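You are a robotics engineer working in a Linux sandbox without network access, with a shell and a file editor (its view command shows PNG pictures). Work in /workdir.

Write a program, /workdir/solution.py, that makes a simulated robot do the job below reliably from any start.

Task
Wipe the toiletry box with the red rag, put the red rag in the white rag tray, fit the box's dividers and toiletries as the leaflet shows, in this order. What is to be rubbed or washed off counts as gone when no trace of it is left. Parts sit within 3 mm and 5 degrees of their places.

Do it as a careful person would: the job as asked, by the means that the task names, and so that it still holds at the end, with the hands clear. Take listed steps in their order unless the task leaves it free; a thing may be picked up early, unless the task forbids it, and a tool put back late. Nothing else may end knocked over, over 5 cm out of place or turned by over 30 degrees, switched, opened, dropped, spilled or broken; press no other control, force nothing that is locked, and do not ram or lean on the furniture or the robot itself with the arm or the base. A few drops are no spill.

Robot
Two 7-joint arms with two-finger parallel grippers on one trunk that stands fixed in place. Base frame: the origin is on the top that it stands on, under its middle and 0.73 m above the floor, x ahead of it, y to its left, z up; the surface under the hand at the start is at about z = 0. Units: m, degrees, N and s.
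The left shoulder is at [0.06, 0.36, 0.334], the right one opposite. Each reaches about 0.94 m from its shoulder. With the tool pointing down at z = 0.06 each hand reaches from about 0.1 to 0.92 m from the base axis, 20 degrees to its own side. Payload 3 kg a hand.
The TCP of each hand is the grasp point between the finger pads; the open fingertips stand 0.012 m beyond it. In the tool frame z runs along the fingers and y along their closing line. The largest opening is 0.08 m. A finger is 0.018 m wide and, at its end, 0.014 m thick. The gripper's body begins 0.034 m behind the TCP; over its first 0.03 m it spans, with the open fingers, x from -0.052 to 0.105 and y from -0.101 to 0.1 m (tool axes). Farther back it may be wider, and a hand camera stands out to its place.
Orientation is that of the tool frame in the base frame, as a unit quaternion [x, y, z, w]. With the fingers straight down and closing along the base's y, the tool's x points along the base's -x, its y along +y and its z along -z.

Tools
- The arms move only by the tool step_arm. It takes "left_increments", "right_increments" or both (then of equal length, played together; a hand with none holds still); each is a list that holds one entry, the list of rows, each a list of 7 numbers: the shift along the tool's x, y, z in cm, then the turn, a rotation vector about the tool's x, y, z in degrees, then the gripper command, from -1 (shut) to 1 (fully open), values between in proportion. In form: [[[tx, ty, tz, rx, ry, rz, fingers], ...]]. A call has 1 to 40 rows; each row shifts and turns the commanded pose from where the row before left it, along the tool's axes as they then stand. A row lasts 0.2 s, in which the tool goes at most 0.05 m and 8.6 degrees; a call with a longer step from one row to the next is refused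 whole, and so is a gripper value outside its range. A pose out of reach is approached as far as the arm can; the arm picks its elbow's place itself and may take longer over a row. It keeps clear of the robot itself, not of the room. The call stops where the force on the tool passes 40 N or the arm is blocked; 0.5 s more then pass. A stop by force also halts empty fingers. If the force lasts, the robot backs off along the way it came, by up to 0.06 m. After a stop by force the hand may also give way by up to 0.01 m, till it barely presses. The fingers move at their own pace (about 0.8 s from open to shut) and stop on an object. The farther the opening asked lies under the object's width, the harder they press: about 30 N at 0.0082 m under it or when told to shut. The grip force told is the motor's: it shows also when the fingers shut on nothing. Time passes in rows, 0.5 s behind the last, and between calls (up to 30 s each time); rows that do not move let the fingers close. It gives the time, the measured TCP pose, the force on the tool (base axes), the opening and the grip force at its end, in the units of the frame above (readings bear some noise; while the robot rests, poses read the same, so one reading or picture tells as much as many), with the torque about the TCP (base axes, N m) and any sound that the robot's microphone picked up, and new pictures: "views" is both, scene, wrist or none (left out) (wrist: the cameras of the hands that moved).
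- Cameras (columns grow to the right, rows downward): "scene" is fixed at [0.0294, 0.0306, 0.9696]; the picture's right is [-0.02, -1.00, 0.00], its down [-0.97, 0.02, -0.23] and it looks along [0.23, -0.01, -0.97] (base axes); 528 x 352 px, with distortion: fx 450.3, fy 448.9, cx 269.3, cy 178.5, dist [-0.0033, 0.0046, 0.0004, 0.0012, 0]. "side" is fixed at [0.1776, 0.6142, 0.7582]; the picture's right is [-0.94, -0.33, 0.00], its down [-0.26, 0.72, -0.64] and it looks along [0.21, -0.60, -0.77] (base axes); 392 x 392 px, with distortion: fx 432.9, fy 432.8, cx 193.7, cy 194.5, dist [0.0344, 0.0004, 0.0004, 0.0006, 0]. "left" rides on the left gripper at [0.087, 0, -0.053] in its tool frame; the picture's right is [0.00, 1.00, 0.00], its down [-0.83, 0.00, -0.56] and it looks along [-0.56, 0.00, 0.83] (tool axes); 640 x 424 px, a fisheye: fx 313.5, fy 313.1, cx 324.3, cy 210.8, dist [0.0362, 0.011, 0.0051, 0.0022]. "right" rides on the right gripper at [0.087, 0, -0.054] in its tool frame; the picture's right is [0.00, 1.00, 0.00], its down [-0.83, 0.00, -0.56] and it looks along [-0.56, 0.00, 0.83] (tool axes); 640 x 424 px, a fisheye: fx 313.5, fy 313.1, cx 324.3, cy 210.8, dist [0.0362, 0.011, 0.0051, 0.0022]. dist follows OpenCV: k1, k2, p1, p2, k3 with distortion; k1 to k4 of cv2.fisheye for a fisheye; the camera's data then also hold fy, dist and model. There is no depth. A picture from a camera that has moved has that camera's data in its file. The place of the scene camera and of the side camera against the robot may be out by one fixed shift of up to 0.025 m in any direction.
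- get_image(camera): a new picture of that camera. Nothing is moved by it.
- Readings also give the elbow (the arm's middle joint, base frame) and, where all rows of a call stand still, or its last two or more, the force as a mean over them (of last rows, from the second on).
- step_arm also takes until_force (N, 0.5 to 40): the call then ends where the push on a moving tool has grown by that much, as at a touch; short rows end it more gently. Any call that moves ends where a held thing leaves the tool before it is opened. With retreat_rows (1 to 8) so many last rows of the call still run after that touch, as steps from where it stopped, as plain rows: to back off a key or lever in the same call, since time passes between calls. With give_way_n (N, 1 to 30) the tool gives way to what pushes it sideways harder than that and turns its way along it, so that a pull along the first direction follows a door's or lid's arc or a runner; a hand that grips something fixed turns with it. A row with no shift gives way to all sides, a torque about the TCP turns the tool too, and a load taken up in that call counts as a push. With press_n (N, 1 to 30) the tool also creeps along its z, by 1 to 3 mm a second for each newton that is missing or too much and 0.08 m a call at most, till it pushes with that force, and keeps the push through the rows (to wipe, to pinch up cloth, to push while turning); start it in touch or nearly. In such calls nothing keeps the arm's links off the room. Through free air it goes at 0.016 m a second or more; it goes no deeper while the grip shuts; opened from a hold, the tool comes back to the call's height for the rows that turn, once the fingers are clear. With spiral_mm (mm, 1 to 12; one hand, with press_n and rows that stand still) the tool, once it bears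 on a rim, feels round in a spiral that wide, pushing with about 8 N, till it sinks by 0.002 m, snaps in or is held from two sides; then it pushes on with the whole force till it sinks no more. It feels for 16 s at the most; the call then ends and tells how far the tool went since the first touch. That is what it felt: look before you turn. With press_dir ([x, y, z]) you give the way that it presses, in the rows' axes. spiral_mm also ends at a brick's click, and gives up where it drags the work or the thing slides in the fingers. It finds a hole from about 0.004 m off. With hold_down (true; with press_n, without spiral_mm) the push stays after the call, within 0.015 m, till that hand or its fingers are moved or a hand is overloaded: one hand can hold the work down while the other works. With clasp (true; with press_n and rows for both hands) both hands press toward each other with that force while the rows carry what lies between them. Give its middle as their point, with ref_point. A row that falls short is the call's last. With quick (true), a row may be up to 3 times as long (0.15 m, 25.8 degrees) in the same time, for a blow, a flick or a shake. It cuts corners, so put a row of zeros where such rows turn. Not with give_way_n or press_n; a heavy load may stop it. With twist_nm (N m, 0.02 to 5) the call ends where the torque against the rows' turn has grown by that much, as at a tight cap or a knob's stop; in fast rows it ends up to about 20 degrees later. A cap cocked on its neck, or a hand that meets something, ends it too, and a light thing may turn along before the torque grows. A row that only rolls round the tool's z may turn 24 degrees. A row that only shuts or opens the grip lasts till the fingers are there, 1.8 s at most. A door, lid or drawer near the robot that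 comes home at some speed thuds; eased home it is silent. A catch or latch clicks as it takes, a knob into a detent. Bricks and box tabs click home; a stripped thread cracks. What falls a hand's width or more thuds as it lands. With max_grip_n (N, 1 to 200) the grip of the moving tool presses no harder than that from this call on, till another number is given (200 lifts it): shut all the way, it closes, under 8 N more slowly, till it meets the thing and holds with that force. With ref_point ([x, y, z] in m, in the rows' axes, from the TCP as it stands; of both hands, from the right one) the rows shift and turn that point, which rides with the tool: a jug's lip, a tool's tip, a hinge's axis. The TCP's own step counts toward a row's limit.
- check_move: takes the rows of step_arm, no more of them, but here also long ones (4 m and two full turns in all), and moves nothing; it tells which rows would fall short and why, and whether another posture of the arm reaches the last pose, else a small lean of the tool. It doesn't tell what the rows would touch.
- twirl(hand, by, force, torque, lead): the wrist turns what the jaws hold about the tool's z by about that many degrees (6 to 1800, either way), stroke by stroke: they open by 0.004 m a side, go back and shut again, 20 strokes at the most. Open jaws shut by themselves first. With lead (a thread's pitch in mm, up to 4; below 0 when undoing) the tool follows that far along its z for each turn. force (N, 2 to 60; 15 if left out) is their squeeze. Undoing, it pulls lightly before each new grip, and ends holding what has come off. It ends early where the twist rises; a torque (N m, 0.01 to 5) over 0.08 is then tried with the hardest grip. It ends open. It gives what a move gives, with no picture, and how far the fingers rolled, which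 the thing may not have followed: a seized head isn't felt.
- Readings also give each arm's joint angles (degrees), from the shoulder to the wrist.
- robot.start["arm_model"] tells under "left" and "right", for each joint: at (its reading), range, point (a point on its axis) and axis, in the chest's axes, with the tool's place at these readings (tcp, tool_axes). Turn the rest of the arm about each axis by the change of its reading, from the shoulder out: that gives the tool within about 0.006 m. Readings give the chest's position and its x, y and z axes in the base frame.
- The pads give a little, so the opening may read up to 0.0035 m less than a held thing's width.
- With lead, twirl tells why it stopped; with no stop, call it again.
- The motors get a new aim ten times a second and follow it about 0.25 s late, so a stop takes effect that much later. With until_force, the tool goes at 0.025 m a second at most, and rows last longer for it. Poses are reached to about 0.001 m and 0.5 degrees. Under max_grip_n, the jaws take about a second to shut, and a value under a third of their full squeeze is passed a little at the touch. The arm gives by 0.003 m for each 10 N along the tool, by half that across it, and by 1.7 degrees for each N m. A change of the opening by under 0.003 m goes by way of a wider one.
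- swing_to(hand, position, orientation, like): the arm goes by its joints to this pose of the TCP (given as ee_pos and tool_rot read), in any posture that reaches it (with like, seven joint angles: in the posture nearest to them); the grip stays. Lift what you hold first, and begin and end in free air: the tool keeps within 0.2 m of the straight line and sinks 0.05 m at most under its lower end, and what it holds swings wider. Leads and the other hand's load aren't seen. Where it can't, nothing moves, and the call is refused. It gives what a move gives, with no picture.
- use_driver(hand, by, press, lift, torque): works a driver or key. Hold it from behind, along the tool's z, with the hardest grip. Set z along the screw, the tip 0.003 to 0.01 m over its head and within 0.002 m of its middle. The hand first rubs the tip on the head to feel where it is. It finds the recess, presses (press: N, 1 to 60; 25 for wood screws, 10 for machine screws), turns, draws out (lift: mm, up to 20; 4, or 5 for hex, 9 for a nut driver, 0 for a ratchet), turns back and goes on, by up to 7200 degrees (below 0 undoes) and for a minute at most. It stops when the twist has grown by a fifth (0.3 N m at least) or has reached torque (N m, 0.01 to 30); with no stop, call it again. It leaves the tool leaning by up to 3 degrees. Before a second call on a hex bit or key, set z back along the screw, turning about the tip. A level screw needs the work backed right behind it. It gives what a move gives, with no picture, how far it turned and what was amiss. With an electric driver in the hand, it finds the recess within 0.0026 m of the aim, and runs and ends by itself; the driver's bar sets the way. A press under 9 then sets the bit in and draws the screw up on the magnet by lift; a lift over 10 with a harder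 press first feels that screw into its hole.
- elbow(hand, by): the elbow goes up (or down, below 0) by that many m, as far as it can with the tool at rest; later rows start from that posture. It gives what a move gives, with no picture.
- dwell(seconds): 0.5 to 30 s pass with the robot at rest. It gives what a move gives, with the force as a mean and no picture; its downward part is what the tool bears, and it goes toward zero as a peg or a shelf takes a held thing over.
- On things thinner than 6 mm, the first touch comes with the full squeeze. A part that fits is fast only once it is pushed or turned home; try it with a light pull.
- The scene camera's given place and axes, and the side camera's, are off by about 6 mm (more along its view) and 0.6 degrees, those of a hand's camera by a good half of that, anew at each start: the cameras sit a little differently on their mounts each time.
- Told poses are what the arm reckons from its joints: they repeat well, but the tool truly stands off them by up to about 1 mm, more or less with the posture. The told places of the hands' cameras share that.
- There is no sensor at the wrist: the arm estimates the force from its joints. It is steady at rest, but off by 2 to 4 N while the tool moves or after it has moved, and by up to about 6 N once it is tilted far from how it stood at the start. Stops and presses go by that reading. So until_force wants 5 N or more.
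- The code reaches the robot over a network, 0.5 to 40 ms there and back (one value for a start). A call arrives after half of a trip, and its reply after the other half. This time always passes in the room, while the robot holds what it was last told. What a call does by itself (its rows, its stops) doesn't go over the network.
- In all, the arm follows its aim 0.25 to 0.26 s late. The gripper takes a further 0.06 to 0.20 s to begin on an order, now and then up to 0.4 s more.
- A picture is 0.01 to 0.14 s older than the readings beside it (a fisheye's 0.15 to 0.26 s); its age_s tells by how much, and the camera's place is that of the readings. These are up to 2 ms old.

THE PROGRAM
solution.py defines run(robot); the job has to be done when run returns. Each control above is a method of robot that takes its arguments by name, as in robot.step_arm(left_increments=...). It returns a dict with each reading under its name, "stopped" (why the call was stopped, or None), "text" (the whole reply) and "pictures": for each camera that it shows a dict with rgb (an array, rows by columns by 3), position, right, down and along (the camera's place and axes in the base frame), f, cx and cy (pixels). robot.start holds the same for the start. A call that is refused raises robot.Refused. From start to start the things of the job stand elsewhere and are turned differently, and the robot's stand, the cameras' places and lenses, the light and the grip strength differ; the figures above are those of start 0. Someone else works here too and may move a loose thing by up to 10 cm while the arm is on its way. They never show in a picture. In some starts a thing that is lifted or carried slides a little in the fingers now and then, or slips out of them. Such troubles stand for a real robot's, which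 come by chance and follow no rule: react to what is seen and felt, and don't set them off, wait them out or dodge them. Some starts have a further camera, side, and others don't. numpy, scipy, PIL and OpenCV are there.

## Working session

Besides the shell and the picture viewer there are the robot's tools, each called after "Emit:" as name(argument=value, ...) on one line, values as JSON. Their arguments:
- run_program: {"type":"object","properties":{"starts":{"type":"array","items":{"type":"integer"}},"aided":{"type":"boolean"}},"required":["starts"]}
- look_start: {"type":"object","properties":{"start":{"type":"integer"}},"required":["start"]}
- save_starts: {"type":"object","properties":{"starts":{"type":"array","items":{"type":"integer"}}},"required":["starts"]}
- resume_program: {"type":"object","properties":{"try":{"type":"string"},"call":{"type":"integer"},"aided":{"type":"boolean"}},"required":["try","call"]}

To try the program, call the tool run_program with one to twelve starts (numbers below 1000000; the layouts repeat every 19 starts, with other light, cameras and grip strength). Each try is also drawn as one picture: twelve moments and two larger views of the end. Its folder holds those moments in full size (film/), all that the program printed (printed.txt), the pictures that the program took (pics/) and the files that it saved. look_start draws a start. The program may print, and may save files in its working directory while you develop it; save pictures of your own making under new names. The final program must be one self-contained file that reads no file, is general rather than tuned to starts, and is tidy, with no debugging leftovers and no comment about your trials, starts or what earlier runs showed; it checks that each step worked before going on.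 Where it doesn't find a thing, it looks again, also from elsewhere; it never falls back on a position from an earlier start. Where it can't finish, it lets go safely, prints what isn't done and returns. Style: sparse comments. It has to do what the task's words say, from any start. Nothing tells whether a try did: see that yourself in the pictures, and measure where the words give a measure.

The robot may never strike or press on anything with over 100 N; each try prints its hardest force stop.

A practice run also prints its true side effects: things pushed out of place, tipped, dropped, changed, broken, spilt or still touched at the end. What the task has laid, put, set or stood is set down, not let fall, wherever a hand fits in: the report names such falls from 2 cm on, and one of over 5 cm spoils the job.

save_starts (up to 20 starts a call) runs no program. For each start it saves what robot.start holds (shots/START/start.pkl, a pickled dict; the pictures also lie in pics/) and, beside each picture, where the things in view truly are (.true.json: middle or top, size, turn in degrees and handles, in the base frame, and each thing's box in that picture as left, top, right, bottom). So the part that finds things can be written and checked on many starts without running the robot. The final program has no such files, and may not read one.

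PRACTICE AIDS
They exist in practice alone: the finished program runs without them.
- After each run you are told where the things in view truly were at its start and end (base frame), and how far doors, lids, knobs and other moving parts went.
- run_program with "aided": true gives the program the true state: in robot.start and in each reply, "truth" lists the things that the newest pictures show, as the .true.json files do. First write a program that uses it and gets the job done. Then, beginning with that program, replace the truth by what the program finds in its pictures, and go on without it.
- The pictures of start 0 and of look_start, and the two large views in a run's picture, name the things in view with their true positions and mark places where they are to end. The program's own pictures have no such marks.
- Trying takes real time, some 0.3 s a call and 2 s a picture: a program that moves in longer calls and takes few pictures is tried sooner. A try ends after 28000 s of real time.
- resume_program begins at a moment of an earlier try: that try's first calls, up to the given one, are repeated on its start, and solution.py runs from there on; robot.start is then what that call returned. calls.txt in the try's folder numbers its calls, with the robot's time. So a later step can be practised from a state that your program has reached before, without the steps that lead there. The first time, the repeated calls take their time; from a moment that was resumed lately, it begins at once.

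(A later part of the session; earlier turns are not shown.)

Emit:
run_program(starts=[19,20,21,22,23,24,25,26,27,28,29,30], aided=true)

```text
start 19: the program ran to its end; ended at 393 s after 233 calls; force stops 0; side effects: none; picture: runs/020_start19/film.png
truly, at the start (base frame, m): red rag middle [0.255, 0.262, 0.016], its own corners [[0.189, 0.319, 0.001], [0.195, 0.27, 0.001], [0.317, 0.179, 0.001], [0.317, 0.321, 0.003]], 42% lying open; toiletry box middle [0.232, 0.005, 0.04], turned 8.0 degrees; white rag tray top [0.39, 0.295, 0.004], turned -91.0 degrees; short divider middle [0.285, -0.129, 0.03], turned -7.0 degrees; short divider middle [0.281, -0.169, 0.03], turned -7.0 degrees; long divider middle [0.276, -0.209, 0.03], turned -7.0 degrees; toner bottle middle [0.319, -0.285, 0.069], turned 85.0 degrees; lotion bottle middle [0.407, -0.053, 0.055], turned 87.0 degrees; balm pot middle [0.184, -0.281, 0.034], turned -88.0 degrees; toiletry leaflet middle [0.577, 0.017, 0.133], turned -90.0 degrees; ring peg middle [0.385, -0.37, 0.028], turned -90.0 degrees; ring peg middle [0.385, -0.41, 0.028], turned -90.0 degrees; ring peg middle [0.385, -0.45, 0.028], turned -90.0 degrees; white rag tray middle [0.39, 0.295, 0.013], turned -91.0 degrees; tall side middle [0.24, -0.38, 0.081], turned 0.0 degrees; divider holder middle [0.281, -0.169, 0.01], turned -7.0 degrees
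truly, at the end (base frame, m): red rag middle [0.393, 0.304, 0.02], its own corners [[0.426, 0.288, 0.007], [0.376, 0.332, 0.006], [0.342, 0.244, 0.006], [0.421, 0.272, 0.005]], 26% lying open; toiletry box middle [0.232, 0.004, 0.04], turned 8.0 degrees; white rag tray top [0.39, 0.295, 0.004], turned -91.0 degrees; short divider middle [0.197, 0.0, 0.028], turned -82.0 degrees; short divider middle [0.265, 0.009, 0.028], turned 98.0 degrees; long divider middle [0.231, 0.004, 0.028], turned 8.0 degrees; toner bottle middle [0.319, -0.285, 0.069], turned 85.0 degrees; lotion bottle middle [0.407, -0.053, 0.055], turned 87.0 degrees; balm pot middle [0.184, -0.281, 0.034], turned -88.0 degrees; low wall middle [0.24, -0.58, 0.049], turned 0.0 degrees; low wall middle [0.24, -0.54, 0.049], turned 0.0 degrees; upper divider middle [0.24, -0.46, 0.068], turned 0.0 degrees; drawer knob middle [0.385, -0.563, 0.028], turned 90.0 degrees; drawer knob middle [0.385, -0.61, 0.028], turned 90.0 degrees; low wall middle [0.24, -0.5, 0.049], turned 0.0 degrees; tall side middle [0.24, -0.42, 0.081], turned 0.0 degrees
Trying again: no clear way for the arm
Trying again: no clear way for the arm
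Trying again: no clear way for the arm
Trying again: no clear way for the arm
Trying again: no clear way for the arm
Trying again: no clear way for the arm
Stopped: too many tries. Not done: fit the balm pot; fit the lotion bottle; fit the toner bottle

start 20: the program ran to its end; ended at 485 s after 275 calls; force stops 0; side effects: none; picture: runs/020_start20/film.png
truly, at the start (base frame, m): red rag middle [0.255, 0.312, 0.017], its own corners [[0.19, 0.368, 0.001], [0.195, 0.32, 0.001], [0.314, 0.228, 0.001], [0.308, 0.384, 0.016]], 43% lying open; toiletry box middle [0.203, 0.1, 0.04], turned 11.0 degrees; white rag tray top [0.385, 0.315, 0.004], turned -90.0 degrees; short divider middle [0.197, -0.045, 0.03], turned -9.0 degrees; short divider middle [0.191, -0.084, 0.03], turned -9.0 degrees; long divider middle [0.185, -0.124, 0.03], turned -9.0 degrees; toner bottle middle [0.357, -0.242, 0.069], turned -148.0 degrees; lotion bottle middle [0.43, -0.174, 0.055], turned -163.0 degrees; balm pot middle [0.061, -0.218, 0.034], turned 136.0 degrees; toiletry leaflet middle [0.571, 0.152, 0.133], turned -90.0 degrees; white rag tray middle [0.385, 0.315, 0.013], turned -90.0 degrees; ring peg middle [0.385, -0.32, 0.028], turned -90.0 degrees; divider holder middle [0.191, -0.084, 0.01], turned -9.0 degrees; ring peg middle [0.385, -0.36, 0.028], turned -90.0 degrees; tall side middle [0.24, -0.33, 0.081], turned 0.0 degrees
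truly, at the end (base frame, m): red rag middle [0.375, 0.326, 0.023], its own corners [[0.404, 0.369, 0.005], [0.344, 0.323, 0.008], [0.418, 0.274, 0.005], [0.41, 0.302, 0.007]], 24% lying open; toiletry box middle [0.199, 0.103, 0.04], turned 11.0 degrees; white rag tray top [0.385, 0.315, 0.004], turned -90.0 degrees; short divider middle [0.165, 0.097, 0.028], turned -79.0 degrees; short divider middle [0.232, 0.11, 0.028], turned -79.0 degrees; long divider middle [0.198, 0.103, 0.028], turned 11.0 degrees; toner bottle middle [0.121, 0.122, 0.075], turned 101.0 degrees; lotion bottle middle [0.259, 0.152, 0.061], turned -62.0 degrees; balm pot middle [0.206, 0.071, 0.04], turned 133.0 degrees; low wall middle [0.24, -0.53, 0.049], turned 0.0 degrees; drawer knob middle [0.385, -0.56, 0.028], turned 90.0 degrees; drawer knob middle [0.385, -0.513, 0.028], turned 90.0 degrees; low wall middle [0.24, -0.49, 0.049], turned 0.0 degrees; upper divider middle [0.24, -0.41, 0.068], turned 0.0 degrees; low wall middle [0.24, -0.45, 0.049], turned 0.0 degrees; wedge key middle [0.386, -0.472, 0.024], turned 0.0 degrees

start 21: the program ran to its end; ended at 584 s after 309 calls; force stops 0; side effects: none; picture: runs/020_start21/film.png
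truly, at the start (base frame, m): red rag middle [0.306, 0.261, 0.017], its own corners [[0.24, 0.317, 0.001], [0.245, 0.27, 0.001], [0.367, 0.178, 0.001], [0.36, 0.331, 0.01]], 42% lying open; toiletry box middle [0.248, 0.027, 0.04], turned -167.0 degrees; white rag tray top [0.438, 0.26, 0.004], turned -90.0 degrees; short divider middle [0.329, -0.151, 0.03], turned -10.0 degrees; short divider middle [0.322, -0.19, 0.03], turned -10.0 degrees; long divider middle [0.315, -0.23, 0.03], turned -10.0 degrees; toner bottle middle [0.471, -0.172, 0.069], turned 147.0 degrees; lotion bottle middle [0.539, -0.286, 0.055], turned -116.0 degrees; balm pot middle [0.33, -0.317, 0.034], turned -3.0 degrees; ring peg middle [0.435, -0.37, 0.028], turned -90.0 degrees; ring peg middle [0.435, -0.41, 0.028], turned -90.0 degrees; ring peg middle [0.435, -0.45, 0.028], turned -90.0 degrees; white rag tray middle [0.438, 0.26, 0.013], turned -90.0 degrees; toiletry leaflet middle [0.629, 0.03, 0.133], turned -90.0 degrees; cubby leaflet middle [0.619, -0.58, 0.133], turned -90.0 degrees; wedge key middle [0.436, -0.486, 0.024], turned 0.0 degrees
truly, at the end (base frame, m): red rag middle [0.44, 0.258, 0.022], its own corners [[0.476, 0.206, 0.005], [0.427, 0.295, 0.006], [0.407, 0.296, 0.007], [0.406, 0.194, 0.008]], 28% lying open; toiletry box middle [0.248, 0.02, 0.04], turned -166.0 degrees; white rag tray top [0.438, 0.26, 0.004], turned -90.0 degrees; short divider middle [0.281, 0.028, 0.028], turned 104.0 degrees; short divider middle [0.214, 0.012, 0.028], turned 104.0 degrees; long divider middle [0.248, 0.02, 0.028], turned 14.0 degrees; toner bottle middle [0.324, 0.004, 0.075], turned -166.0 degrees; lotion bottle middle [0.187, -0.032, 0.061], turned 77.0 degrees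; balm pot middle [0.24, 0.053, 0.04], turned -4.0 degrees; low wall middle [0.29, -0.58, 0.049], turned 0.0 degrees; low wall middle [0.29, -0.54, 0.049], turned 0.0 degrees; upper divider middle [0.29, -0.46, 0.068], turned 0.0 degrees; low wall middle [0.29, -0.5, 0.049], turned 0.0 degrees; tall side middle [0.29, -0.42, 0.081], turned 0.0 degrees; drawer knob middle [0.435, -0.563, 0.028], turned 90.0 degrees; drawer knob middle [0.435, -0.61, 0.028], turned 90.0 degrees
Trying again: the rag is not wholly in its tray

start 22: the program ran to its end; ended at 461 s after 287 calls; force stops 0; side effects: none; picture: runs/020_start22/film.png
truly, at the start (base frame, m): red rag middle [0.306, 0.262, 0.016], its own corners [[0.239, 0.319, 0.001], [0.245, 0.27, 0.001], [0.367, 0.179, 0.001], [0.367, 0.321, 0.003]], 42% lying open; toiletry box middle [0.268, 0.056, 0.04], turned -92.0 degrees; white rag tray top [0.441, 0.317, 0.004], turned -87.0 degrees; short divider middle [0.356, -0.178, 0.03], turned 1.0 degrees; short divider middle [0.356, -0.218, 0.03], turned 1.0 degrees; long divider middle [0.357, -0.258, 0.03], turned 1.0 degrees; toner bottle middle [0.374, -0.097, 0.069], turned 11.0 degrees; lotion bottle middle [0.214, -0.315, 0.055], turned -128.0 degrees; balm pot middle [0.251, -0.111, 0.034], turned 14.0 degrees; white rag tray middle [0.441, 0.317, 0.013], turned -87.0 degrees; toiletry leaflet middle [0.629, 0.03, 0.133], turned -90.0 degrees; ring peg middle [0.435, -0.37, 0.028], turned -90.0 degrees; ring peg middle [0.435, -0.41, 0.028], turned -90.0 degrees; divider holder middle [0.356, -0.218, 0.01], turned 1.0 degrees
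truly, at the end (base frame, m): red rag middle [0.443, 0.3, 0.019], its own corners [[0.378, 0.288, 0.011], [0.448, 0.28, 0.008], [0.461, 0.319, 0.01], [0.404, 0.363, 0.005]], 30% lying open; toiletry box middle [0.271, 0.058, 0.04], turned -91.0 degrees; white rag tray top [0.441, 0.317, 0.004], turned -87.0 degrees; short divider middle [0.272, 0.092, 0.028], turned -1.0 degrees; short divider middle [0.27, 0.023, 0.028], turned -1.0 degrees; long divider middle [0.271, 0.058, 0.028], turned -91.0 degrees; toner bottle middle [0.374, -0.097, 0.069], turned 11.0 degrees; lotion bottle middle [0.214, -0.315, 0.055], turned -128.0 degrees; balm pot middle [0.238, 0.059, 0.04], turned 28.0 degrees; low wall middle [0.29, -0.58, 0.049], turned 0.0 degrees; low wall middle [0.29, -0.54, 0.049], turned 0.0 degrees; upper divider middle [0.29, -0.46, 0.068], turned 0.0 degrees; low wall middle [0.29, -0.5, 0.049], turned 0.0 degrees; tall side middle [0.29, -0.42, 0.081], turned 0.0 degrees; drawer knob middle [0.435, -0.563, 0.028], turned 90.0 degrees; drawer knob middle [0.435, -0.61, 0.028], turned 90.0 degrees
Trying again: no clear way for the arm
Trying again: no clear way for the arm
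Trying again: no clear way for the arm
Trying again: no clear way for the arm
Trying again: no clear way for the arm
Trying again: no clear way for the arm
Stopped: too many tries. Not done: fit the lotion bottle; fit the toner bottle

start 23: the program ran to its end; ended at 461 s after 352 calls; force stops 0; side effects: none; picture: runs/020_start23/film.png
truly, at the start (base frame, m): red rag middle [0.306, 0.362, 0.016], its own corners [[0.238, 0.418, 0.001], [0.245, 0.37, 0.001], [0.366, 0.278, 0.001], [0.37, 0.42, 0.002]], 42% lying open; toiletry box middle [0.205, 0.142, 0.04], turned -21.0 degrees; white rag tray top [0.44, 0.357, 0.004], turned -92.0 degrees; short divider middle [0.234, -0.012, 0.03], turned 4.0 degrees; short divider middle [0.237, -0.052, 0.03], turned 4.0 degrees; long divider middle [0.24, -0.092, 0.03], turned 4.0 degrees; toner bottle middle [0.187, -0.229, 0.069], turned 48.0 degrees; lotion bottle middle [0.396, -0.194, 0.055], turned 121.0 degrees; balm pot middle [0.419, 0.057, 0.034], turned -70.0 degrees; toiletry leaflet middle [0.629, 0.131, 0.133], turned -90.0 degrees; white rag tray middle [0.44, 0.357, 0.013], turned -92.0 degrees; ring peg middle [0.435, -0.27, 0.028], turned -90.0 degrees; divider holder middle [0.237, -0.052, 0.01], turned 4.0 degrees; tall side middle [0.29, -0.28, 0.081], turned 0.0 degrees; ring peg middle [0.435, -0.31, 0.028], turned -90.0 degrees; tall side middle [0.29, -0.32, 0.081], turned 0.0 degrees
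truly, at the end (base frame, m): red rag middle [0.444, 0.349, 0.023], its own corners [[0.396, 0.354, 0.009], [0.449, 0.305, 0.005], [0.479, 0.427, 0.005], [0.406, 0.395, 0.008]], 27% lying open; toiletry box middle [0.202, 0.15, 0.04], turned -21.0 degrees; white rag tray top [0.44, 0.357, 0.004], turned -92.0 degrees; short divider middle [0.234, 0.137, 0.028], turned 69.0 degrees; short divider middle [0.17, 0.162, 0.028], turned 69.0 degrees; long divider middle [0.202, 0.15, 0.028], turned -21.0 degrees; toner bottle middle [0.187, -0.229, 0.069], turned 48.0 degrees; lotion bottle middle [0.28, 0.156, 0.061], turned 114.0 degrees; balm pot middle [0.189, 0.119, 0.04], turned -77.0 degrees; low wall middle [0.29, -0.48, 0.049], turned 0.0 degrees; low wall middle [0.29, -0.44, 0.049], turned 0.0 degrees; drawer knob middle [0.435, -0.51, 0.028], turned 90.0 degrees; drawer knob middle [0.435, -0.463, 0.028], turned 90.0 degrees; low wall middle [0.29, -0.4, 0.049], turned 0.0 degrees; cubby base middle [0.382, -0.68, 0.009], turned -90.0 degrees; upper divider middle [0.29, -0.36, 0.068], turned 0.0 degrees
Trying again: no clear way for the arm
Trying again: no place to look from
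Trying again: no place to look from
Trying again: no place to look from
Trying again: no place to look from
Trying again: no place to look from
Stopped: too many tries. Not done: fit the toner bottle

start 24: the program ran to its end; ended at 546 s after 310 calls; force stops 1, the hardest at 40 N; side effects: none; picture: runs/020_start24/film.png
truly, at the start (base frame, m): red rag middle [0.305, 0.362, 0.017], its own corners [[0.24, 0.418, 0.001], [0.245, 0.37, 0.001], [0.364, 0.278, 0.001], [0.358, 0.434, 0.016]], 43% lying open; toiletry box middle [0.366, 0.135, 0.04], turned 21.0 degrees; white rag tray top [0.435, 0.365, 0.004], turned -90.0 degrees; short divider middle [0.358, -0.051, 0.03], turned -1.0 degrees; short divider middle [0.357, -0.091, 0.03], turned -1.0 degrees; long divider middle [0.356, -0.131, 0.03], turned -1.0 degrees; toner bottle middle [0.48, -0.026, 0.069], turned -172.0 degrees; lotion bottle middle [0.474, -0.203, 0.055], turned 100.0 degrees; balm pot middle [0.263, -0.19, 0.034], turned -92.0 degrees; white rag tray middle [0.435, 0.365, 0.013], turned -90.0 degrees; toiletry leaflet middle [0.629, 0.13, 0.133], turned -90.0 degrees; ring peg middle [0.435, -0.27, 0.028], turned -90.0 degrees; ring peg middle [0.435, -0.31, 0.028], turned -90.0 degrees; divider holder middle [0.357, -0.091, 0.01], turned -1.0 degrees; ring peg middle [0.435, -0.35, 0.028], turned -90.0 degrees; cubby leaflet middle [0.619, -0.48, 0.133], turned -90.0 degrees
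truly, at the end (base frame, m): red rag middle [0.433, 0.351, 0.022], its own corners [[0.433, 0.294, 0.005], [0.448, 0.299, 0.005], [0.455, 0.434, 0.005], [0.369, 0.376, 0.005]], 27% lying open; toiletry box middle [0.365, 0.14, 0.04], turned 21.0 degrees; white rag tray top [0.435, 0.365, 0.004], turned -90.0 degrees; short divider middle [0.397, 0.153, 0.028], turned -69.0 degrees; short divider middle [0.333, 0.128, 0.028], turned -69.0 degrees; long divider middle [0.383, -0.045, 0.042], turned -120.0 degrees; toner bottle middle [0.48, -0.026, 0.069], turned -172.0 degrees; lotion bottle middle [0.474, -0.203, 0.055], turned 100.0 degrees; balm pot middle [0.263, -0.19, 0.034], turned -92.0 degrees; low wall middle [0.29, -0.48, 0.049], turned 0.0 degrees; low wall middle [0.29, -0.44, 0.049], turned 0.0 degrees; drawer knob middle [0.435, -0.51, 0.028], turned 90.0 degrees; drawer knob middle [0.435, -0.463, 0.028], turned 90.0 degrees; low wall middle [0.29, -0.4, 0.049], turned 0.0 degrees; cubby base middle [0.382, -0.68, 0.009], turned -90.0 degrees; upper divider middle [0.29, -0.36, 0.068], turned 0.0 degrees
Trying again: the long divider slid in the fingers
Trying again: the long divider slid in the fingers
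Trying again: the long divider slid in the fingers
Trying again: the long divider slid in the fingers
Trying again: the long divider slid in the fingers
Trying again: the long divider slid in the fingers
Stopped: too many tries. Not done: fit the long divider; fit the balm pot; fit the lotion bottle; fit the toner bottle

start 25: the program ran to its end; ended at 449 s after 436 calls; force stops 0; side effects: none; picture: runs/020_start25/film.png
truly, at the start (base frame, m): red rag middle [0.306, 0.364, 0.014], its own corners [[0.223, 0.403, 0.001], [0.245, 0.369, 0.001], [0.368, 0.279, 0.001], [0.385, 0.438, 0.001]], 47% lying open; toiletry box middle [0.224, 0.108, 0.04], turned 174.0 degrees; white rag tray top [0.468, 0.399, 0.004], turned -109.0 degrees; short divider middle [0.288, -0.021, 0.03], turned -4.0 degrees; short divider middle [0.285, -0.061, 0.03], turned -4.0 degrees; long divider middle [0.282, -0.101, 0.03], turned -4.0 degrees; toner bottle middle [0.181, -0.29, 0.069], turned 129.0 degrees; lotion bottle middle [0.41, 0.125, 0.055], turned 65.0 degrees; balm pot middle [0.233, -0.183, 0.034], turned 54.0 degrees; toiletry leaflet middle [0.57, 0.036, 0.133], turned -95.0 degrees; white rag tray middle [0.468, 0.399, 0.013], turned -109.0 degrees; ring peg middle [0.435, -0.27, 0.028], turned -90.0 degrees; divider holder middle [0.285, -0.061, 0.01], turned -4.0 degrees; ring peg middle [0.435, -0.31, 0.028], turned -90.0 degrees; tall side middle [0.29, -0.28, 0.081], turned 0.0 degrees
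truly, at the end (base frame, m): red rag middle [0.469, 0.395, 0.022], its own corners [[0.435, 0.35, 0.005], [0.481, 0.378, 0.01], [0.508, 0.428, 0.005], [0.479, 0.457, 0.007]], 23% lying open; toiletry box middle [0.223, 0.103, 0.04], turned 174.0 degrees; white rag tray top [0.468, 0.399, 0.004], turned -109.0 degrees; short divider middle [0.258, 0.1, 0.028], turned -96.0 degrees; short divider middle [0.189, 0.107, 0.028], turned -96.0 degrees; long divider middle [0.223, 0.103, 0.028], turned -6.0 degrees; toner bottle middle [0.181, -0.29, 0.069], turned 129.0 degrees; lotion bottle middle [0.148, 0.079, 0.061], turned 148.0 degrees; balm pot middle [0.226, 0.138, 0.04], turned 48.0 degrees; low wall middle [0.29, -0.48, 0.049], turned 0.0 degrees; low wall middle [0.29, -0.44, 0.049], turned 0.0 degrees; drawer knob middle [0.435, -0.51, 0.028], turned 90.0 degrees; drawer knob middle [0.435, -0.463, 0.028], turned 90.0 degrees; low wall middle [0.29, -0.4, 0.049], turned 0.0 degrees; cubby base middle [0.382, -0.68, 0.009], turned -90.0 degrees; upper divider middle [0.29, -0.36, 0.068], turned 0.0 degrees
Trying again: no place to look from
Trying again: no place to look from
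Trying again: no place to look from
Trying again: no place to look from
Trying again: no place to look from
Trying again: no place to look from
Stopped: too many tries. Not done: fit the toner bottle

start 26: the program ran to its end; ended at 522 s after 354 calls; force stops 0; side effects: none; picture: runs/020_start26/film.png
truly, at the start (base frame, m): red rag middle [0.305, 0.262, 0.016], its own corners [[0.238, 0.319, 0.001], [0.245, 0.27, 0.001], [0.369, 0.182, 0.001], [0.37, 0.32, 0.001]], 43% lying open; toiletry box middle [0.239, 0.001, 0.04], turned -179.0 degrees; white rag tray top [0.442, 0.251, 0.004], turned -91.0 degrees; short divider middle [0.249, -0.129, 0.03], turned 5.0 degrees; short divider middle [0.252, -0.169, 0.03], turned 5.0 degrees; long divider middle [0.255, -0.209, 0.03], turned 5.0 degrees; toner bottle middle [0.272, -0.287, 0.069], turned 159.0 degrees; lotion bottle middle [0.418, -0.213, 0.055], turned 14.0 degrees; balm pot middle [0.437, -0.104, 0.034], turned 68.0 degrees; toiletry leaflet middle [0.629, 0.03, 0.133], turned -90.0 degrees; white rag tray middle [0.442, 0.251, 0.013], turned -91.0 degrees; ring peg middle [0.435, -0.37, 0.028], turned -90.0 degrees; ring peg middle [0.435, -0.41, 0.028], turned -90.0 degrees; ring peg middle [0.435, -0.45, 0.028], turned -90.0 degrees; tall side middle [0.29, -0.38, 0.081], turned 0.0 degrees; cubby leaflet middle [0.619, -0.58, 0.133], turned -90.0 degrees
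truly, at the end (base frame, m): red rag middle [0.443, 0.243, 0.02], its own corners [[0.407, 0.19, 0.005], [0.487, 0.224, 0.005], [0.412, 0.294, 0.005], [0.396, 0.256, 0.005]], 28% lying open; toiletry box middle [0.236, -0.004, 0.04], turned -178.0 degrees; white rag tray top [0.442, 0.251, 0.004], turned -91.0 degrees; short divider middle [0.271, -0.003, 0.028], turned -88.0 degrees; short divider middle [0.202, -0.005, 0.028], turned 92.0 degrees; long divider middle [0.236, -0.004, 0.028], turned 2.0 degrees; toner bottle middle [0.307, -0.037, 0.075], turned 2.0 degrees; lotion bottle middle [0.169, -0.043, 0.061], turned -89.0 degrees; balm pot middle [0.235, 0.03, 0.04], turned 70.0 degrees; low wall middle [0.29, -0.58, 0.049], turned 0.0 degrees; low wall middle [0.29, -0.54, 0.049], turned 0.0 degrees; upper divider middle [0.29, -0.46, 0.068], turned 0.0 degrees; low wall middle [0.29, -0.5, 0.049], turned 0.0 degrees; tall side middle [0.29, -0.42, 0.081], turned 0.0 degrees; drawer knob middle [0.435, -0.563, 0.028], turned 90.0 degrees; drawer knob middle [0.435, -0.61, 0.028], turned 90.0 degrees

start 27: the program ran to its end; ended at 463 s after 422 calls; force stops 0; side effects: none; picture: runs/020_start27/film.png
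truly, at the start (base frame, m): red rag middle [0.305, 0.262, 0.017], its own corners [[0.24, 0.318, 0.001], [0.245, 0.27, 0.001], [0.364, 0.178, 0.001], [0.358, 0.334, 0.016]], 43% lying open; toiletry box middle [0.308, -0.008, 0.04], turned 180.0 degrees; white rag tray top [0.435, 0.265, 0.004], turned -90.0 degrees; short divider middle [0.346, -0.138, 0.03], turned 10.0 degrees; short divider middle [0.352, -0.177, 0.03], turned 10.0 degrees; long divider middle [0.359, -0.217, 0.03], turned 10.0 degrees; toner bottle middle [0.153, -0.164, 0.069], turned 39.0 degrees; lotion bottle middle [0.162, -0.245, 0.055], turned -120.0 degrees; balm pot middle [0.272, -0.312, 0.034], turned -77.0 degrees; ring peg middle [0.435, -0.37, 0.028], turned -90.0 degrees; ring peg middle [0.435, -0.41, 0.028], turned -90.0 degrees; ring peg middle [0.435, -0.45, 0.028], turned -90.0 degrees; tall side middle [0.29, -0.38, 0.081], turned 0.0 degrees; toiletry leaflet middle [0.626, 0.003, 0.133], turned -89.0 degrees; divider holder middle [0.352, -0.177, 0.01], turned 10.0 degrees; tall side middle [0.29, -0.42, 0.081], turned 0.0 degrees
truly, at the end (base frame, m): red rag middle [0.44, 0.248, 0.023], its own corners [[0.446, 0.228, 0.011], [0.485, 0.228, 0.005], [0.484, 0.269, 0.005], [0.403, 0.305, 0.005]], 26% lying open; toiletry box middle [0.307, -0.014, 0.04], turned 180.0 degrees; white rag tray top [0.435, 0.265, 0.004], turned -90.0 degrees; short divider middle [0.341, -0.014, 0.028], turned -90.0 degrees; short divider middle [0.272, -0.014, 0.028], turned -90.0 degrees; long divider middle [0.307, -0.014, 0.028], turned 0.0 degrees; toner bottle middle [0.153, -0.164, 0.069], turned 39.0 degrees; lotion bottle middle [0.162, -0.245, 0.055], turned -120.0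 degrees; balm pot middle [0.306, 0.02, 0.04], turned -77.0 degrees; low wall middle [0.29, -0.58, 0.049], turned 0.0 degrees; low wall middle [0.29, -0.54, 0.049], turned 0.0 degrees; upper divider middle [0.29, -0.46, 0.068], turned 0.0 degrees; low wall middle [0.29, -0.5, 0.049], turned 0.0 degrees; tall side middle [0.29, -0.42, 0.081], turned 0.0 degrees; drawer knob middle [0.435, -0.563, 0.028], turned 90.0 degrees; drawer knob middle [0.435, -0.61, 0.028], turned 90.0 degrees
Trying again: no place to look from
Trying again: no place to look from
Trying again: no place to look from
Trying again: no place to look from
Trying again: no place to look from
Trying again: no place to look from
Stopped: too many tries. Not done: fit the lotion bottle; fit the toner bottle

start 28: the program ran to its end; ended at 499 s after 273 calls; force stops 0; side effects: none; picture: runs/020_start28/film.png
truly, at the start (base frame, m): red rag middle [0.305, 0.362, 0.017], its own corners [[0.24, 0.418, 0.001], [0.245, 0.37, 0.001], [0.364, 0.278, 0.001], [0.358, 0.434, 0.016]], 43% lying open; toiletry box middle [0.28, 0.119, 0.04], turned -90.0 degrees; white rag tray top [0.435, 0.365, 0.004], turned -90.0 degrees; short divider middle [0.224, -0.056, 0.03], turned -26.0 degrees; short divider middle [0.206, -0.092, 0.03], turned -26.0 degrees; long divider middle [0.189, -0.128, 0.03], turned -26.0 degrees; toner bottle middle [0.362, -0.208, 0.069], turned 10.0 degrees; lotion bottle middle [0.524, -0.155, 0.055], turned -6.0 degrees; balm pot middle [0.373, -0.097, 0.034], turned -45.0 degrees; toiletry leaflet middle [0.624, 0.123, 0.133], turned -88.0 degrees; white rag tray middle [0.435, 0.365, 0.013], turned -90.0 degrees; ring peg middle [0.435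, -0.27, 0.028], turned -90.0 degrees; ring peg middle [0.435, -0.31, 0.028], turned -90.0 degrees; tall side middle [0.29, -0.28, 0.081], turned 0.0 degrees; ring peg middle [0.435, -0.35, 0.028], turned -90.0 degrees; tall side middle [0.29, -0.32, 0.081], turned 0.0 degrees
truly, at the end (base frame, m): red rag middle [0.437, 0.353, 0.022], its own corners [[0.448, 0.352, 0.005], [0.441, 0.323, 0.006], [0.482, 0.39, 0.009], [0.46, 0.399, 0.006]], 23% lying open; toiletry box middle [0.277, 0.119, 0.04], turned -90.0 degrees; white rag tray top [0.435, 0.365, 0.004], turned -90.0 degrees; short divider middle [0.277, 0.084, 0.028], turned 180.0 degrees; short divider middle [0.277, 0.153, 0.028], turned 180.0 degrees; long divider middle [0.277, 0.118, 0.028], turned 90.0 degrees; toner bottle middle [0.311, 0.188, 0.075], turned 0.0 degrees; lotion bottle middle [0.311, 0.046, 0.061], turned -36.0 degrees; balm pot middle [0.242, 0.118, 0.04], turned -120.0 degrees; low wall middle [0.29, -0.48, 0.049], turned 0.0 degrees; low wall middle [0.29, -0.44, 0.049], turned 0.0 degrees; drawer knob middle [0.435, -0.51, 0.028], turned 90.0 degrees; drawer knob middle [0.435, -0.463, 0.028], turned 90.0 degrees; low wall middle [0.29, -0.4, 0.049], turned 0.0 degrees; cubby base middle [0.382, -0.68, 0.009], turned -90.0 degrees; upper divider middle [0.29, -0.36, 0.068], turned 0.0 degrees

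start 29: the program ran to its end; ended at 132 s after 86 calls; force stops 0; side effects: none; picture: runs/020_start29/film.png
truly, at the start (base frame, m): red rag middle [0.305, 0.362, 0.017], its own corners [[0.24, 0.418, 0.001], [0.245, 0.37, 0.001], [0.364, 0.278, 0.001], [0.357, 0.434, 0.016]], 43% lying open; toiletry box middle [0.255, 0.161, 0.04], turned 12.0 degrees; white rag tray top [0.435, 0.365, 0.004], turned -90.0 degrees; short divider middle [0.29, -0.016, 0.03], turned 1.0 degrees; short divider middle [0.291, -0.056, 0.03], turned 1.0 degrees; long divider middle [0.292, -0.096, 0.03], turned 1.0 degrees; toner bottle middle [0.418, -0.198, 0.069], turned 139.0 degrees; lotion bottle middle [0.38, 0.027, 0.055], turned -83.0 degrees; balm pot middle [0.156, -0.159, 0.034], turned 148.0 degrees; white rag tray middle [0.435, 0.365, 0.013], turned -90.0 degrees; toiletry leaflet middle [0.628, 0.09, 0.133], turned -90.0 degrees; ring peg middle [0.435, -0.27, 0.028], turned -90.0 degrees
truly, at the end (base frame, m): red rag middle [0.305, 0.362, 0.017], its own corners [[0.24, 0.418, 0.001], [0.245, 0.37, 0.001], [0.364, 0.278, 0.001], [0.357, 0.434, 0.016]], 43% lying open; toiletry box middle [0.255, 0.161, 0.04], turned 12.0 degrees; white rag tray top [0.435, 0.365, 0.004], turned -90.0 degrees; short divider middle [0.29, -0.016, 0.03], turned 1.0 degrees; short divider middle [0.291, -0.056, 0.03], turned 1.0 degrees; long divider middle [0.292, -0.096, 0.03], turned 1.0 degrees; toner bottle middle [0.418, -0.198, 0.069], turned 139.0 degrees; lotion bottle middle [0.38, 0.027, 0.055], turned -83.0 degrees; balm pot middle [0.156, -0.159, 0.034], turned 148.0 degrees; low wall middle [0.29, -0.48, 0.049], turned 0.0 degrees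; low wall middle [0.29, -0.44, 0.049], turned 0.0 degrees; drawer knob middle [0.435, -0.51, 0.028], turned 90.0 degrees; drawer knob middle [0.435, -0.463, 0.028], turned 90.0 degrees; low wall middle [0.29, -0.4, 0.049], turned 0.0 degrees; cubby base middle [0.382, -0.68, 0.009], turned -90.0 degrees; upper divider middle [0.29, -0.36, 0.068], turned 0.0 degrees
Trying again: no room for the hand at the toiletry box
Trying again: no room for the hand at the toiletry box
Trying again: no room for the hand at the toiletry box
Trying again: no room for the hand at the toiletry box
Trying again: no room for the hand at the toiletry box
Trying again: no room for the hand at the toiletry box
Stopped: too many tries. Not done: wipe the box; put the rag in its tray; fit the first short divider; fit the second short divider; fit the long divider; fit the balm pot; fit the lotion bottle; fit the toner bottle

start 30: the program ran to its end; ended at 433 s after 407 calls; force stops 0; side effects: none; picture: runs/020_start30/film.png
truly, at the start (base frame, m): red rag middle [0.305, 0.262, 0.017], its own corners [[0.24, 0.318, 0.001], [0.245, 0.27, 0.001], [0.365, 0.178, 0.001], [0.358, 0.334, 0.016]], 43% lying open; toiletry box middle [0.319, 0.033, 0.04], turned -82.0 degrees; white rag tray top [0.435, 0.265, 0.004], turned -90.0 degrees; short divider middle [0.29, -0.147, 0.03], turned -9.0 degrees; short divider middle [0.284, -0.187, 0.03], turned -9.0 degrees; long divider middle [0.277, -0.226, 0.03], turned -9.0 degrees; toner bottle middle [0.357, -0.315, 0.069], turned -44.0 degrees; lotion bottle middle [0.11, -0.234, 0.055], turned -32.0 degrees; balm pot middle [0.447, -0.221, 0.034], turned 109.0 degrees; ring peg middle [0.435, -0.37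, 0.028], turned -90.0 degrees; toiletry leaflet middle [0.624, 0.008, 0.133], turned -90.0 degrees; white rag tray middle [0.435, 0.265, 0.013], turned -90.0 degrees; ring peg middle [0.435, -0.41, 0.028], turned -90.0 degrees; ring peg middle [0.435, -0.45, 0.028], turned -90.0 degrees; tall side middle [0.29, -0.38, 0.081], turned 0.0 degrees; wedge key middle [0.436, -0.486, 0.024], turned 0.0 degrees
truly, at the end (base frame, m): red rag middle [0.437, 0.28, 0.024], its own corners [[0.426, 0.295, 0.007], [0.405, 0.328, 0.007], [0.433, 0.22, 0.021], [0.439, 0.229, 0.005]], 20% lying open; toiletry box middle [0.325, 0.036, 0.04], turned -82.0 degrees; white rag tray top [0.435, 0.265, 0.004], turned -90.0 degrees; short divider middle [0.32, 0.07, 0.028], turned -172.0 degrees; short divider middle [0.33, 0.001, 0.028], turned 8.0 degrees; long divider middle [0.325, 0.036, 0.028], turned 98.0 degrees; toner bottle middle [0.357, -0.315, 0.069], turned -44.0 degrees; lotion bottle middle [0.11, -0.234, 0.055], turned -32.0 degrees; balm pot middle [0.292, 0.031, 0.04], turned 103.0 degrees; low wall middle [0.29, -0.58, 0.049], turned 0.0 degrees; low wall middle [0.29, -0.54, 0.049], turned 0.0 degrees; upper divider middle [0.29, -0.46, 0.068], turned 0.0 degrees; low wall middle [0.29, -0.5, 0.049], turned 0.0 degrees; tall side middle [0.29, -0.42, 0.081], turned 0.0 degrees; drawer knob middle [0.435, -0.563, 0.028], turned 90.0 degrees; drawer knob middle [0.435, -0.61, 0.028], turned 90.0 degrees
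Trying again: no place to look from
Trying again: no place to look from
Trying again: no place to look from
Trying again: no place to look from
Trying again: no place to look from
Trying again: no place to look from
Stopped: too many tries. Not done: fit the lotion bottle; fit the toner bottle
```

```bash
cd /workdir; for s in 19 22 23 25 27 30; do echo "== $s"; awk '/=====/{n=NR} {a[NR]=$0} /PRINT Trying/{if(!f){f=NR;m=n}} END{for(i=m;i<=f&&i<m+9;i++)print a[i]}' runs/020_start$s/trace.txt | cut -c1-330; done
```

```text
== 19
===== balm pot
t366 snap 31 look_at<find left [ 219.6 -302.4  207.8] [-30.  34.   0.] w0.0 
     confirm balm pot   -> True err [-0.8 -0.8  0.7] yaw -0.0 tilt 0/0
     locate balm pot   -> True err [-0.8 -0.8  0.7] yaw -0.0 tilt 0/0
   check left [  0.22  -0.3    0.21 -30.    34.     0.  ] [   0.18   -0.28    0.1  -120.    -10.      0.  ] left hand would fall short: row 11 (row 11: the arm would meet the other arm; short by 0.009 m and 0.0 degrees; no clear posture reaches the last pose from here; it does with the tool turned by [7.0, 13.0, -3.0] degrees ab
   check left [  0.22  -0.3    0.21 -30.    34.     0.  ] [   0.18   -0.28    0.1  -120.    -10.      0.  ] left hand would fall short: row 11, 12 (row 11: the arm would meet the other arm; short by 0.012 m and 0.0 degrees; no clear posture reaches the last pose from here; it does with the tool turned by [7.0, 13.0, -3.0] degree
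   check left [  0.22  -0.3    0.21 -30.    34.     0.  ] [   0.18   -0.28    0.1  -120.    -10.      0.  ] left hand would fall short: row 11, 12 (row 11: the arm would meet the other arm; short by 0.017 m and 0.0 degrees; no clear posture reaches the last pose from here; it does with the tool turned by [7.0, 13.0, -3.0] degree
PRINT Trying again: no clear way for the arm
== 22
===== lotion bottle
t433 snap 40 look_at<find left [ 255.7 -326.1  207.1] [-15.  34.   0.] w58.4 
     confirm lotion bottle   -> True err [ 1.4 -2.1  1. ] yaw -0.0 tilt 0/0
     locate lotion bottle   -> True err [ 1.4 -2.1  1. ] yaw -0.0 tilt 0/0
   check left [  0.26  -0.33   0.21 -15.    34.     0.  ] [  0.22  -0.32   0.14 -30.    10.     0.  ] left hand would fall short: row 2, 3 (row 2: the arm would meet the other arm; short by 0.01 m and 4.0 degrees; no clear posture reaches the last pose from here; it does with the tool turned by [-13.0, 7.0, 3.0] degrees about th
   check left [  0.26  -0.33   0.21 -15.    34.     0.  ] [  0.22  -0.32   0.14 -30.    10.     0.  ] left hand would fall short: row 2, 3 (row 2: the arm would meet the other arm; short by 0.008 m and 4.0 degrees; no clear posture reaches the last pose from here; it does with the tool turned by [-13.0, 7.0, 3.0] degrees about t
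   check left [  0.26  -0.33   0.21 -15.    34.     0.  ] [  0.22  -0.32   0.14 -30.    10.     0.  ] left hand would fall short: row 2, 3 (row 2: the arm would meet the other arm; short by 0.006 m and 4.0 degrees; no clear posture reaches the last pose from here; it does with the tool turned by [-13.0, 7.0, 3.0] degrees about t
   check left [  0.26  -0.33   0.21 -15.    34.     0.  ] [  0.22  -0.32   0.14 -30.    10.     0.  ] left hand would fall short: row 10, 11 (row 10: the arm would meet the other arm; short by 0.012 m and 0.0 degrees; no clear posture reaches the last pose from here; it does with the tool turned by [-13.0, 7.0, 3.0] degrees abou
   check left [  0.26  -0.33   0.21 -15.    34.     0.  ] [  0.22  -0.32   0.14 -30.    10.     0.  ] left hand would fall short: row 10, 11 (row 10: the arm would meet the other arm; short by 0.012 m and 0.0 degrees; no clear posture reaches the last pose from here; it does with the tool turned by [-13.0, 7.0, 3.0] degrees abou
== 23
===== toner bottle
t445 snap 43 look_at<find left [ 213.3 -196.5  207.7] [49.8 34.   0. ] w80.0 
     confirm toner bottle   -> True err [ 0.2  0.3 -0.7] yaw -0.7 tilt 0/0
     locate toner bottle   -> True err [ 0.2  0.3 -0.7] yaw -0.7 tilt 0/0
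   check left [ 0.21 -0.2   0.21 49.76 34.    0.  ] [   0.19   -0.23    0.17 -222.73   44.      0.  ] left hand would fall short: row 18, 19, 20 (row 18: the arm would meet the other arm; short by 0.006 m and 0.0 degrees; another posture of the arm reaches the last pose)
   check left [ 0.21 -0.2   0.21 49.76 34.    0.  ] [   0.19   -0.23    0.17 -222.73   44.      0.  ] left hand would fall short: row 19, 20, 21 (row 19: the arm would meet the other arm; short by 0.074 m and 0.0 degrees; another posture of the arm reaches the last pose)
PRINT Trying again: no clear way for the arm
== 25
===== toner bottle
   check left [ 0.38  0.5   0.36 10.   15.    0.  ] [  0.22  -0.31   0.21 -20.68  34.     0.  ] left hand would fall short: row 8, 9 (row 8: the arm would meet the other arm; short by 0.025 m and 1.0 degrees; no clear posture reaches the last pose from here; it does with the tool turned by [-12.0, 4.0, 8.0] degrees about the bas
   check left [ 0.38  0.5   0.36 10.   15.    0.  ] [  0.22  -0.31   0.21 -20.68  34.     0.  ] left hand would fall short: row 8, 9 (row 8: the arm would meet the other arm; short by 0.034 m and 1.0 degrees; no clear posture reaches the last pose from here; it does with the tool turned by [-12.0, 4.0, 8.0] degrees about the bas
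   check left [ 0.38  0.5   0.36 10.   15.    0.  ] [  0.22  -0.31   0.21 -20.68  34.     0.  ] left hand would fall short: row 8, 9 (row 8: the arm would meet the other arm; short by 0.033 m and 1.0 degrees; no clear posture reaches the last pose from here; it does with the tool turned by [-12.0, 4.0, 8.0] degrees about the bas
   check left [ 0.38  0.5   0.36 10.   15.    0.  ] [  0.22  -0.31   0.21 -20.68  34.     0.  ] left hand would fall short: row 10, 11 (row 10: the arm would meet the other arm; short by 0.011 m and 0.0 degrees; no clear posture reaches the last pose from here; it does with the tool turned by [-12.0, 4.0, 8.0] degrees about the 
   check left [ 0.38  0.5   0.36 10.   15.    0.  ] [  0.22  -0.31   0.21 -20.68  34.     0.  ] left hand would fall short: row 10, 11 (row 10: the arm would meet the other arm; short by 0.021 m and 0.0 degrees; no clear posture reaches the last pose from here; it does with the tool turned by [-12.0, 4.0, 8.0] degrees about the 
   check left [ 0.38  0.5   0.36 10.   15.    0.  ] [  0.22  -0.31   0.21 -20.68  34.     0.  ] left hand would fall short: row 10, 11 (row 10: the arm would meet the other arm; short by 0.021 m and 0.0 degrees; no clear posture reaches the last pose from here; it does with the tool turned by [-12.0, 4.0, 8.0] degrees about the 
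   check left [ 0.38  0.5   0.36 10.   15.    0.  ] [ 0.22 -0.3   0.21 -5.68 34.    0.  ] left hand would fall short: row 8, 9 (row 8: the arm would meet the other arm; short by 0.017 m and 1.0 degrees; no clear posture reaches the last pose from here; it does with the tool turned by [-12.0, 1.0, 8.0] degrees about the base axes
   check left [ 0.38  0.5   0.36 10.   15.    0.  ] [ 0.22 -0.3   0.21 -5.68 34.    0.  ] left hand would fall short: row 8, 9 (row 8: the arm would meet the other arm; short by 0.029 m and 1.0 degrees; no clear posture reaches the last pose from here; it does with the tool turned by [-12.0, 1.0, 8.0] degrees about the base axes
== 27
===== lotion bottle
   check left [ 0.33  0.05  0.21 59.94 34.    0.  ] [  0.2   -0.27   0.21 -30.    34.     0.  ] left hand would fall short: row 4, 5 (row 4: the arm would meet the other arm; short by 0.012 m and 3.0 degrees; no clear posture reaches the last pose from here; it does with the tool turned by [-11.0, 6.0, 8.0] degrees about the bas
   check left [ 0.33  0.05  0.21 59.94 34.    0.  ] [  0.2   -0.27   0.21 -30.    34.     0.  ] left hand would fall short: row 4, 5 (row 4: the arm would meet the other arm; short by 0.018 m and 5.0 degrees; no clear posture reaches the last pose from here; it does with the tool turned by [-11.0, 6.0, 8.0] degrees about the bas
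   check left [ 0.33  0.05  0.21 59.94 34.    0.  ] [  0.2   -0.27   0.21 -30.    34.     0.  ] left hand would fall short: row 4, 5 (row 4: the arm would meet the other arm; short by 0.018 m and 5.0 degrees; no clear posture reaches the last pose from here; it does with the tool turned by [-11.0, 6.0, 8.0] degrees about the bas
   check left [ 0.33  0.05  0.21 59.94 34.    0.  ] [  0.2   -0.27   0.21 -30.    34.     0.  ] left hand would fall short: row 8, 9 (row 8: the arm would meet the other arm; short by 0.009 m and 0.0 degrees; no clear posture reaches the last pose from here; it does with the tool turned by [-11.0, 6.0, 8.0] degrees about the bas
   check left [ 0.33  0.05  0.21 59.94 34.    0.  ] [  0.2   -0.27   0.21 -30.    34.     0.  ] left hand would fall short: row 8, 9 (row 8: the arm would meet the other arm; short by 0.014 m and 0.0 degrees; no clear posture reaches the last pose from here; it does with the tool turned by [-11.0, 6.0, 8.0] degrees about the bas
   check left [ 0.33  0.05  0.21 59.94 34.    0.  ] [  0.2   -0.27   0.21 -30.    34.     0.  ] left hand would fall short: row 8, 9 (row 8: the arm would meet the other arm; short by 0.014 m and 0.0 degrees; no clear posture reaches the last pose from here; it does with the tool turned by [-11.0, 6.0, 8.0] degrees about the bas
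   check left [ 0.33  0.05  0.21 59.94 34.    0.  ] [  0.2   -0.26   0.21 -15.    34.     0.  ] left hand would fall short: row 4, 5 (row 4: the arm would meet the other arm; short by 0.013 m and 3.0 degrees; no clear posture reaches the last pose from here; it does with the tool turned by [-12.0, 3.0, 8.0] degrees about the bas
   check left [ 0.33  0.05  0.21 59.94 34.    0.  ] [  0.2   -0.26   0.21 -15.    34.     0.  ] left hand would fall short: row 4, 5 (row 4: the arm would meet the other arm; short by 0.017 m and 4.0 degrees; no clear posture reaches the last pose from here; it does with the tool turned by [-12.0, 3.0, 8.0] degrees about the bas
== 30
===== lotion bottle
   check left [ 0.33  0.03  0.21 -6.77 34.    0.  ] [ 0.15 -0.22  0.21 15.   34.    0.  ] left hand would fall short: row 4, 5 (row 4: the arm would meet the other arm; short by 0.024 m and 2.0 degrees; no clear posture reaches the last pose from here; it does with the tool turned by [-24.0, -7.0, 17.0] degrees about the base ax
   check left [ 0.33  0.03  0.21 -6.77 34.    0.  ] [ 0.15 -0.22  0.21 15.   34.    0.  ] left hand would fall short: row 4, 5 (row 4: the arm would meet the other arm; short by 0.029 m and 2.0 degrees; no clear posture reaches the last pose from here; it does with the tool turned by [-24.0, -7.0, 17.0] degrees about the base ax
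   check left [ 0.33  0.03  0.21 -6.77 34.    0.  ] [ 0.15 -0.22  0.21 15.   34.    0.  ] left hand would fall short: row 4, 5 (row 4: the arm would meet the other arm; short by 0.03 m and 2.0 degrees; no clear posture reaches the last pose from here; it does with the tool turned by [-24.0, -7.0, 17.0] degrees about the base axe
   check left [ 0.33  0.03  0.21 -6.77 34.    0.  ] [ 0.15 -0.22  0.21 15.   34.    0.  ] left hand would fall short: row 6, 7 (row 6: the arm would meet the other arm; short by 0.027 m and 0.0 degrees; no clear posture reaches the last pose from here; it does with the tool turned by [-24.0, -7.0, 17.0] degrees about the base ax
   check left [ 0.33  0.03  0.21 -6.77 34.    0.  ] [ 0.15 -0.22  0.21 15.   34.    0.  ] left hand would fall short: row 6, 7 (row 6: the arm would meet the other arm; short by 0.031 m and 0.0 degrees; no clear posture reaches the last pose from here; it does with the tool turned by [-24.0, -7.0, 17.0] degrees about the base ax
   check left [ 0.33  0.03  0.21 -6.77 34.    0.  ] [ 0.15 -0.22  0.21 15.   34.    0.  ] left hand would fall short: row 6, 7 (row 6: the arm would meet the other arm; short by 0.033 m and 0.0 degrees; no clear posture reaches the last pose from here; it does with the tool turned by [-24.0, -7.0, 17.0] degrees about the base ax
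   check left [ 0.33  0.03  0.21 -6.77 34.    0.  ] [ 0.15 -0.23  0.21 -0.   34.    0.  ] left hand would fall short: row 4, 5 (row 4: the arm would meet the other arm; short by 0.024 m and 0.0 degrees; no clear posture reaches the last pose from here; it does with the tool turned by [-25.0, 0.0, 17.0] degrees about the base axe
   check left [ 0.33  0.03  0.21 -6.77 34.    0.  ] [ 0.15 -0.23  0.21 -0.   34.    0.  ] left hand would fall short: row 4, 5 (row 4: the arm would meet the other arm; short by 0.028 m and 1.0 degrees; no clear posture reaches the last pose from here; it does with the tool turned by [-25.0, 0.0, 17.0] degrees about the base axe
```

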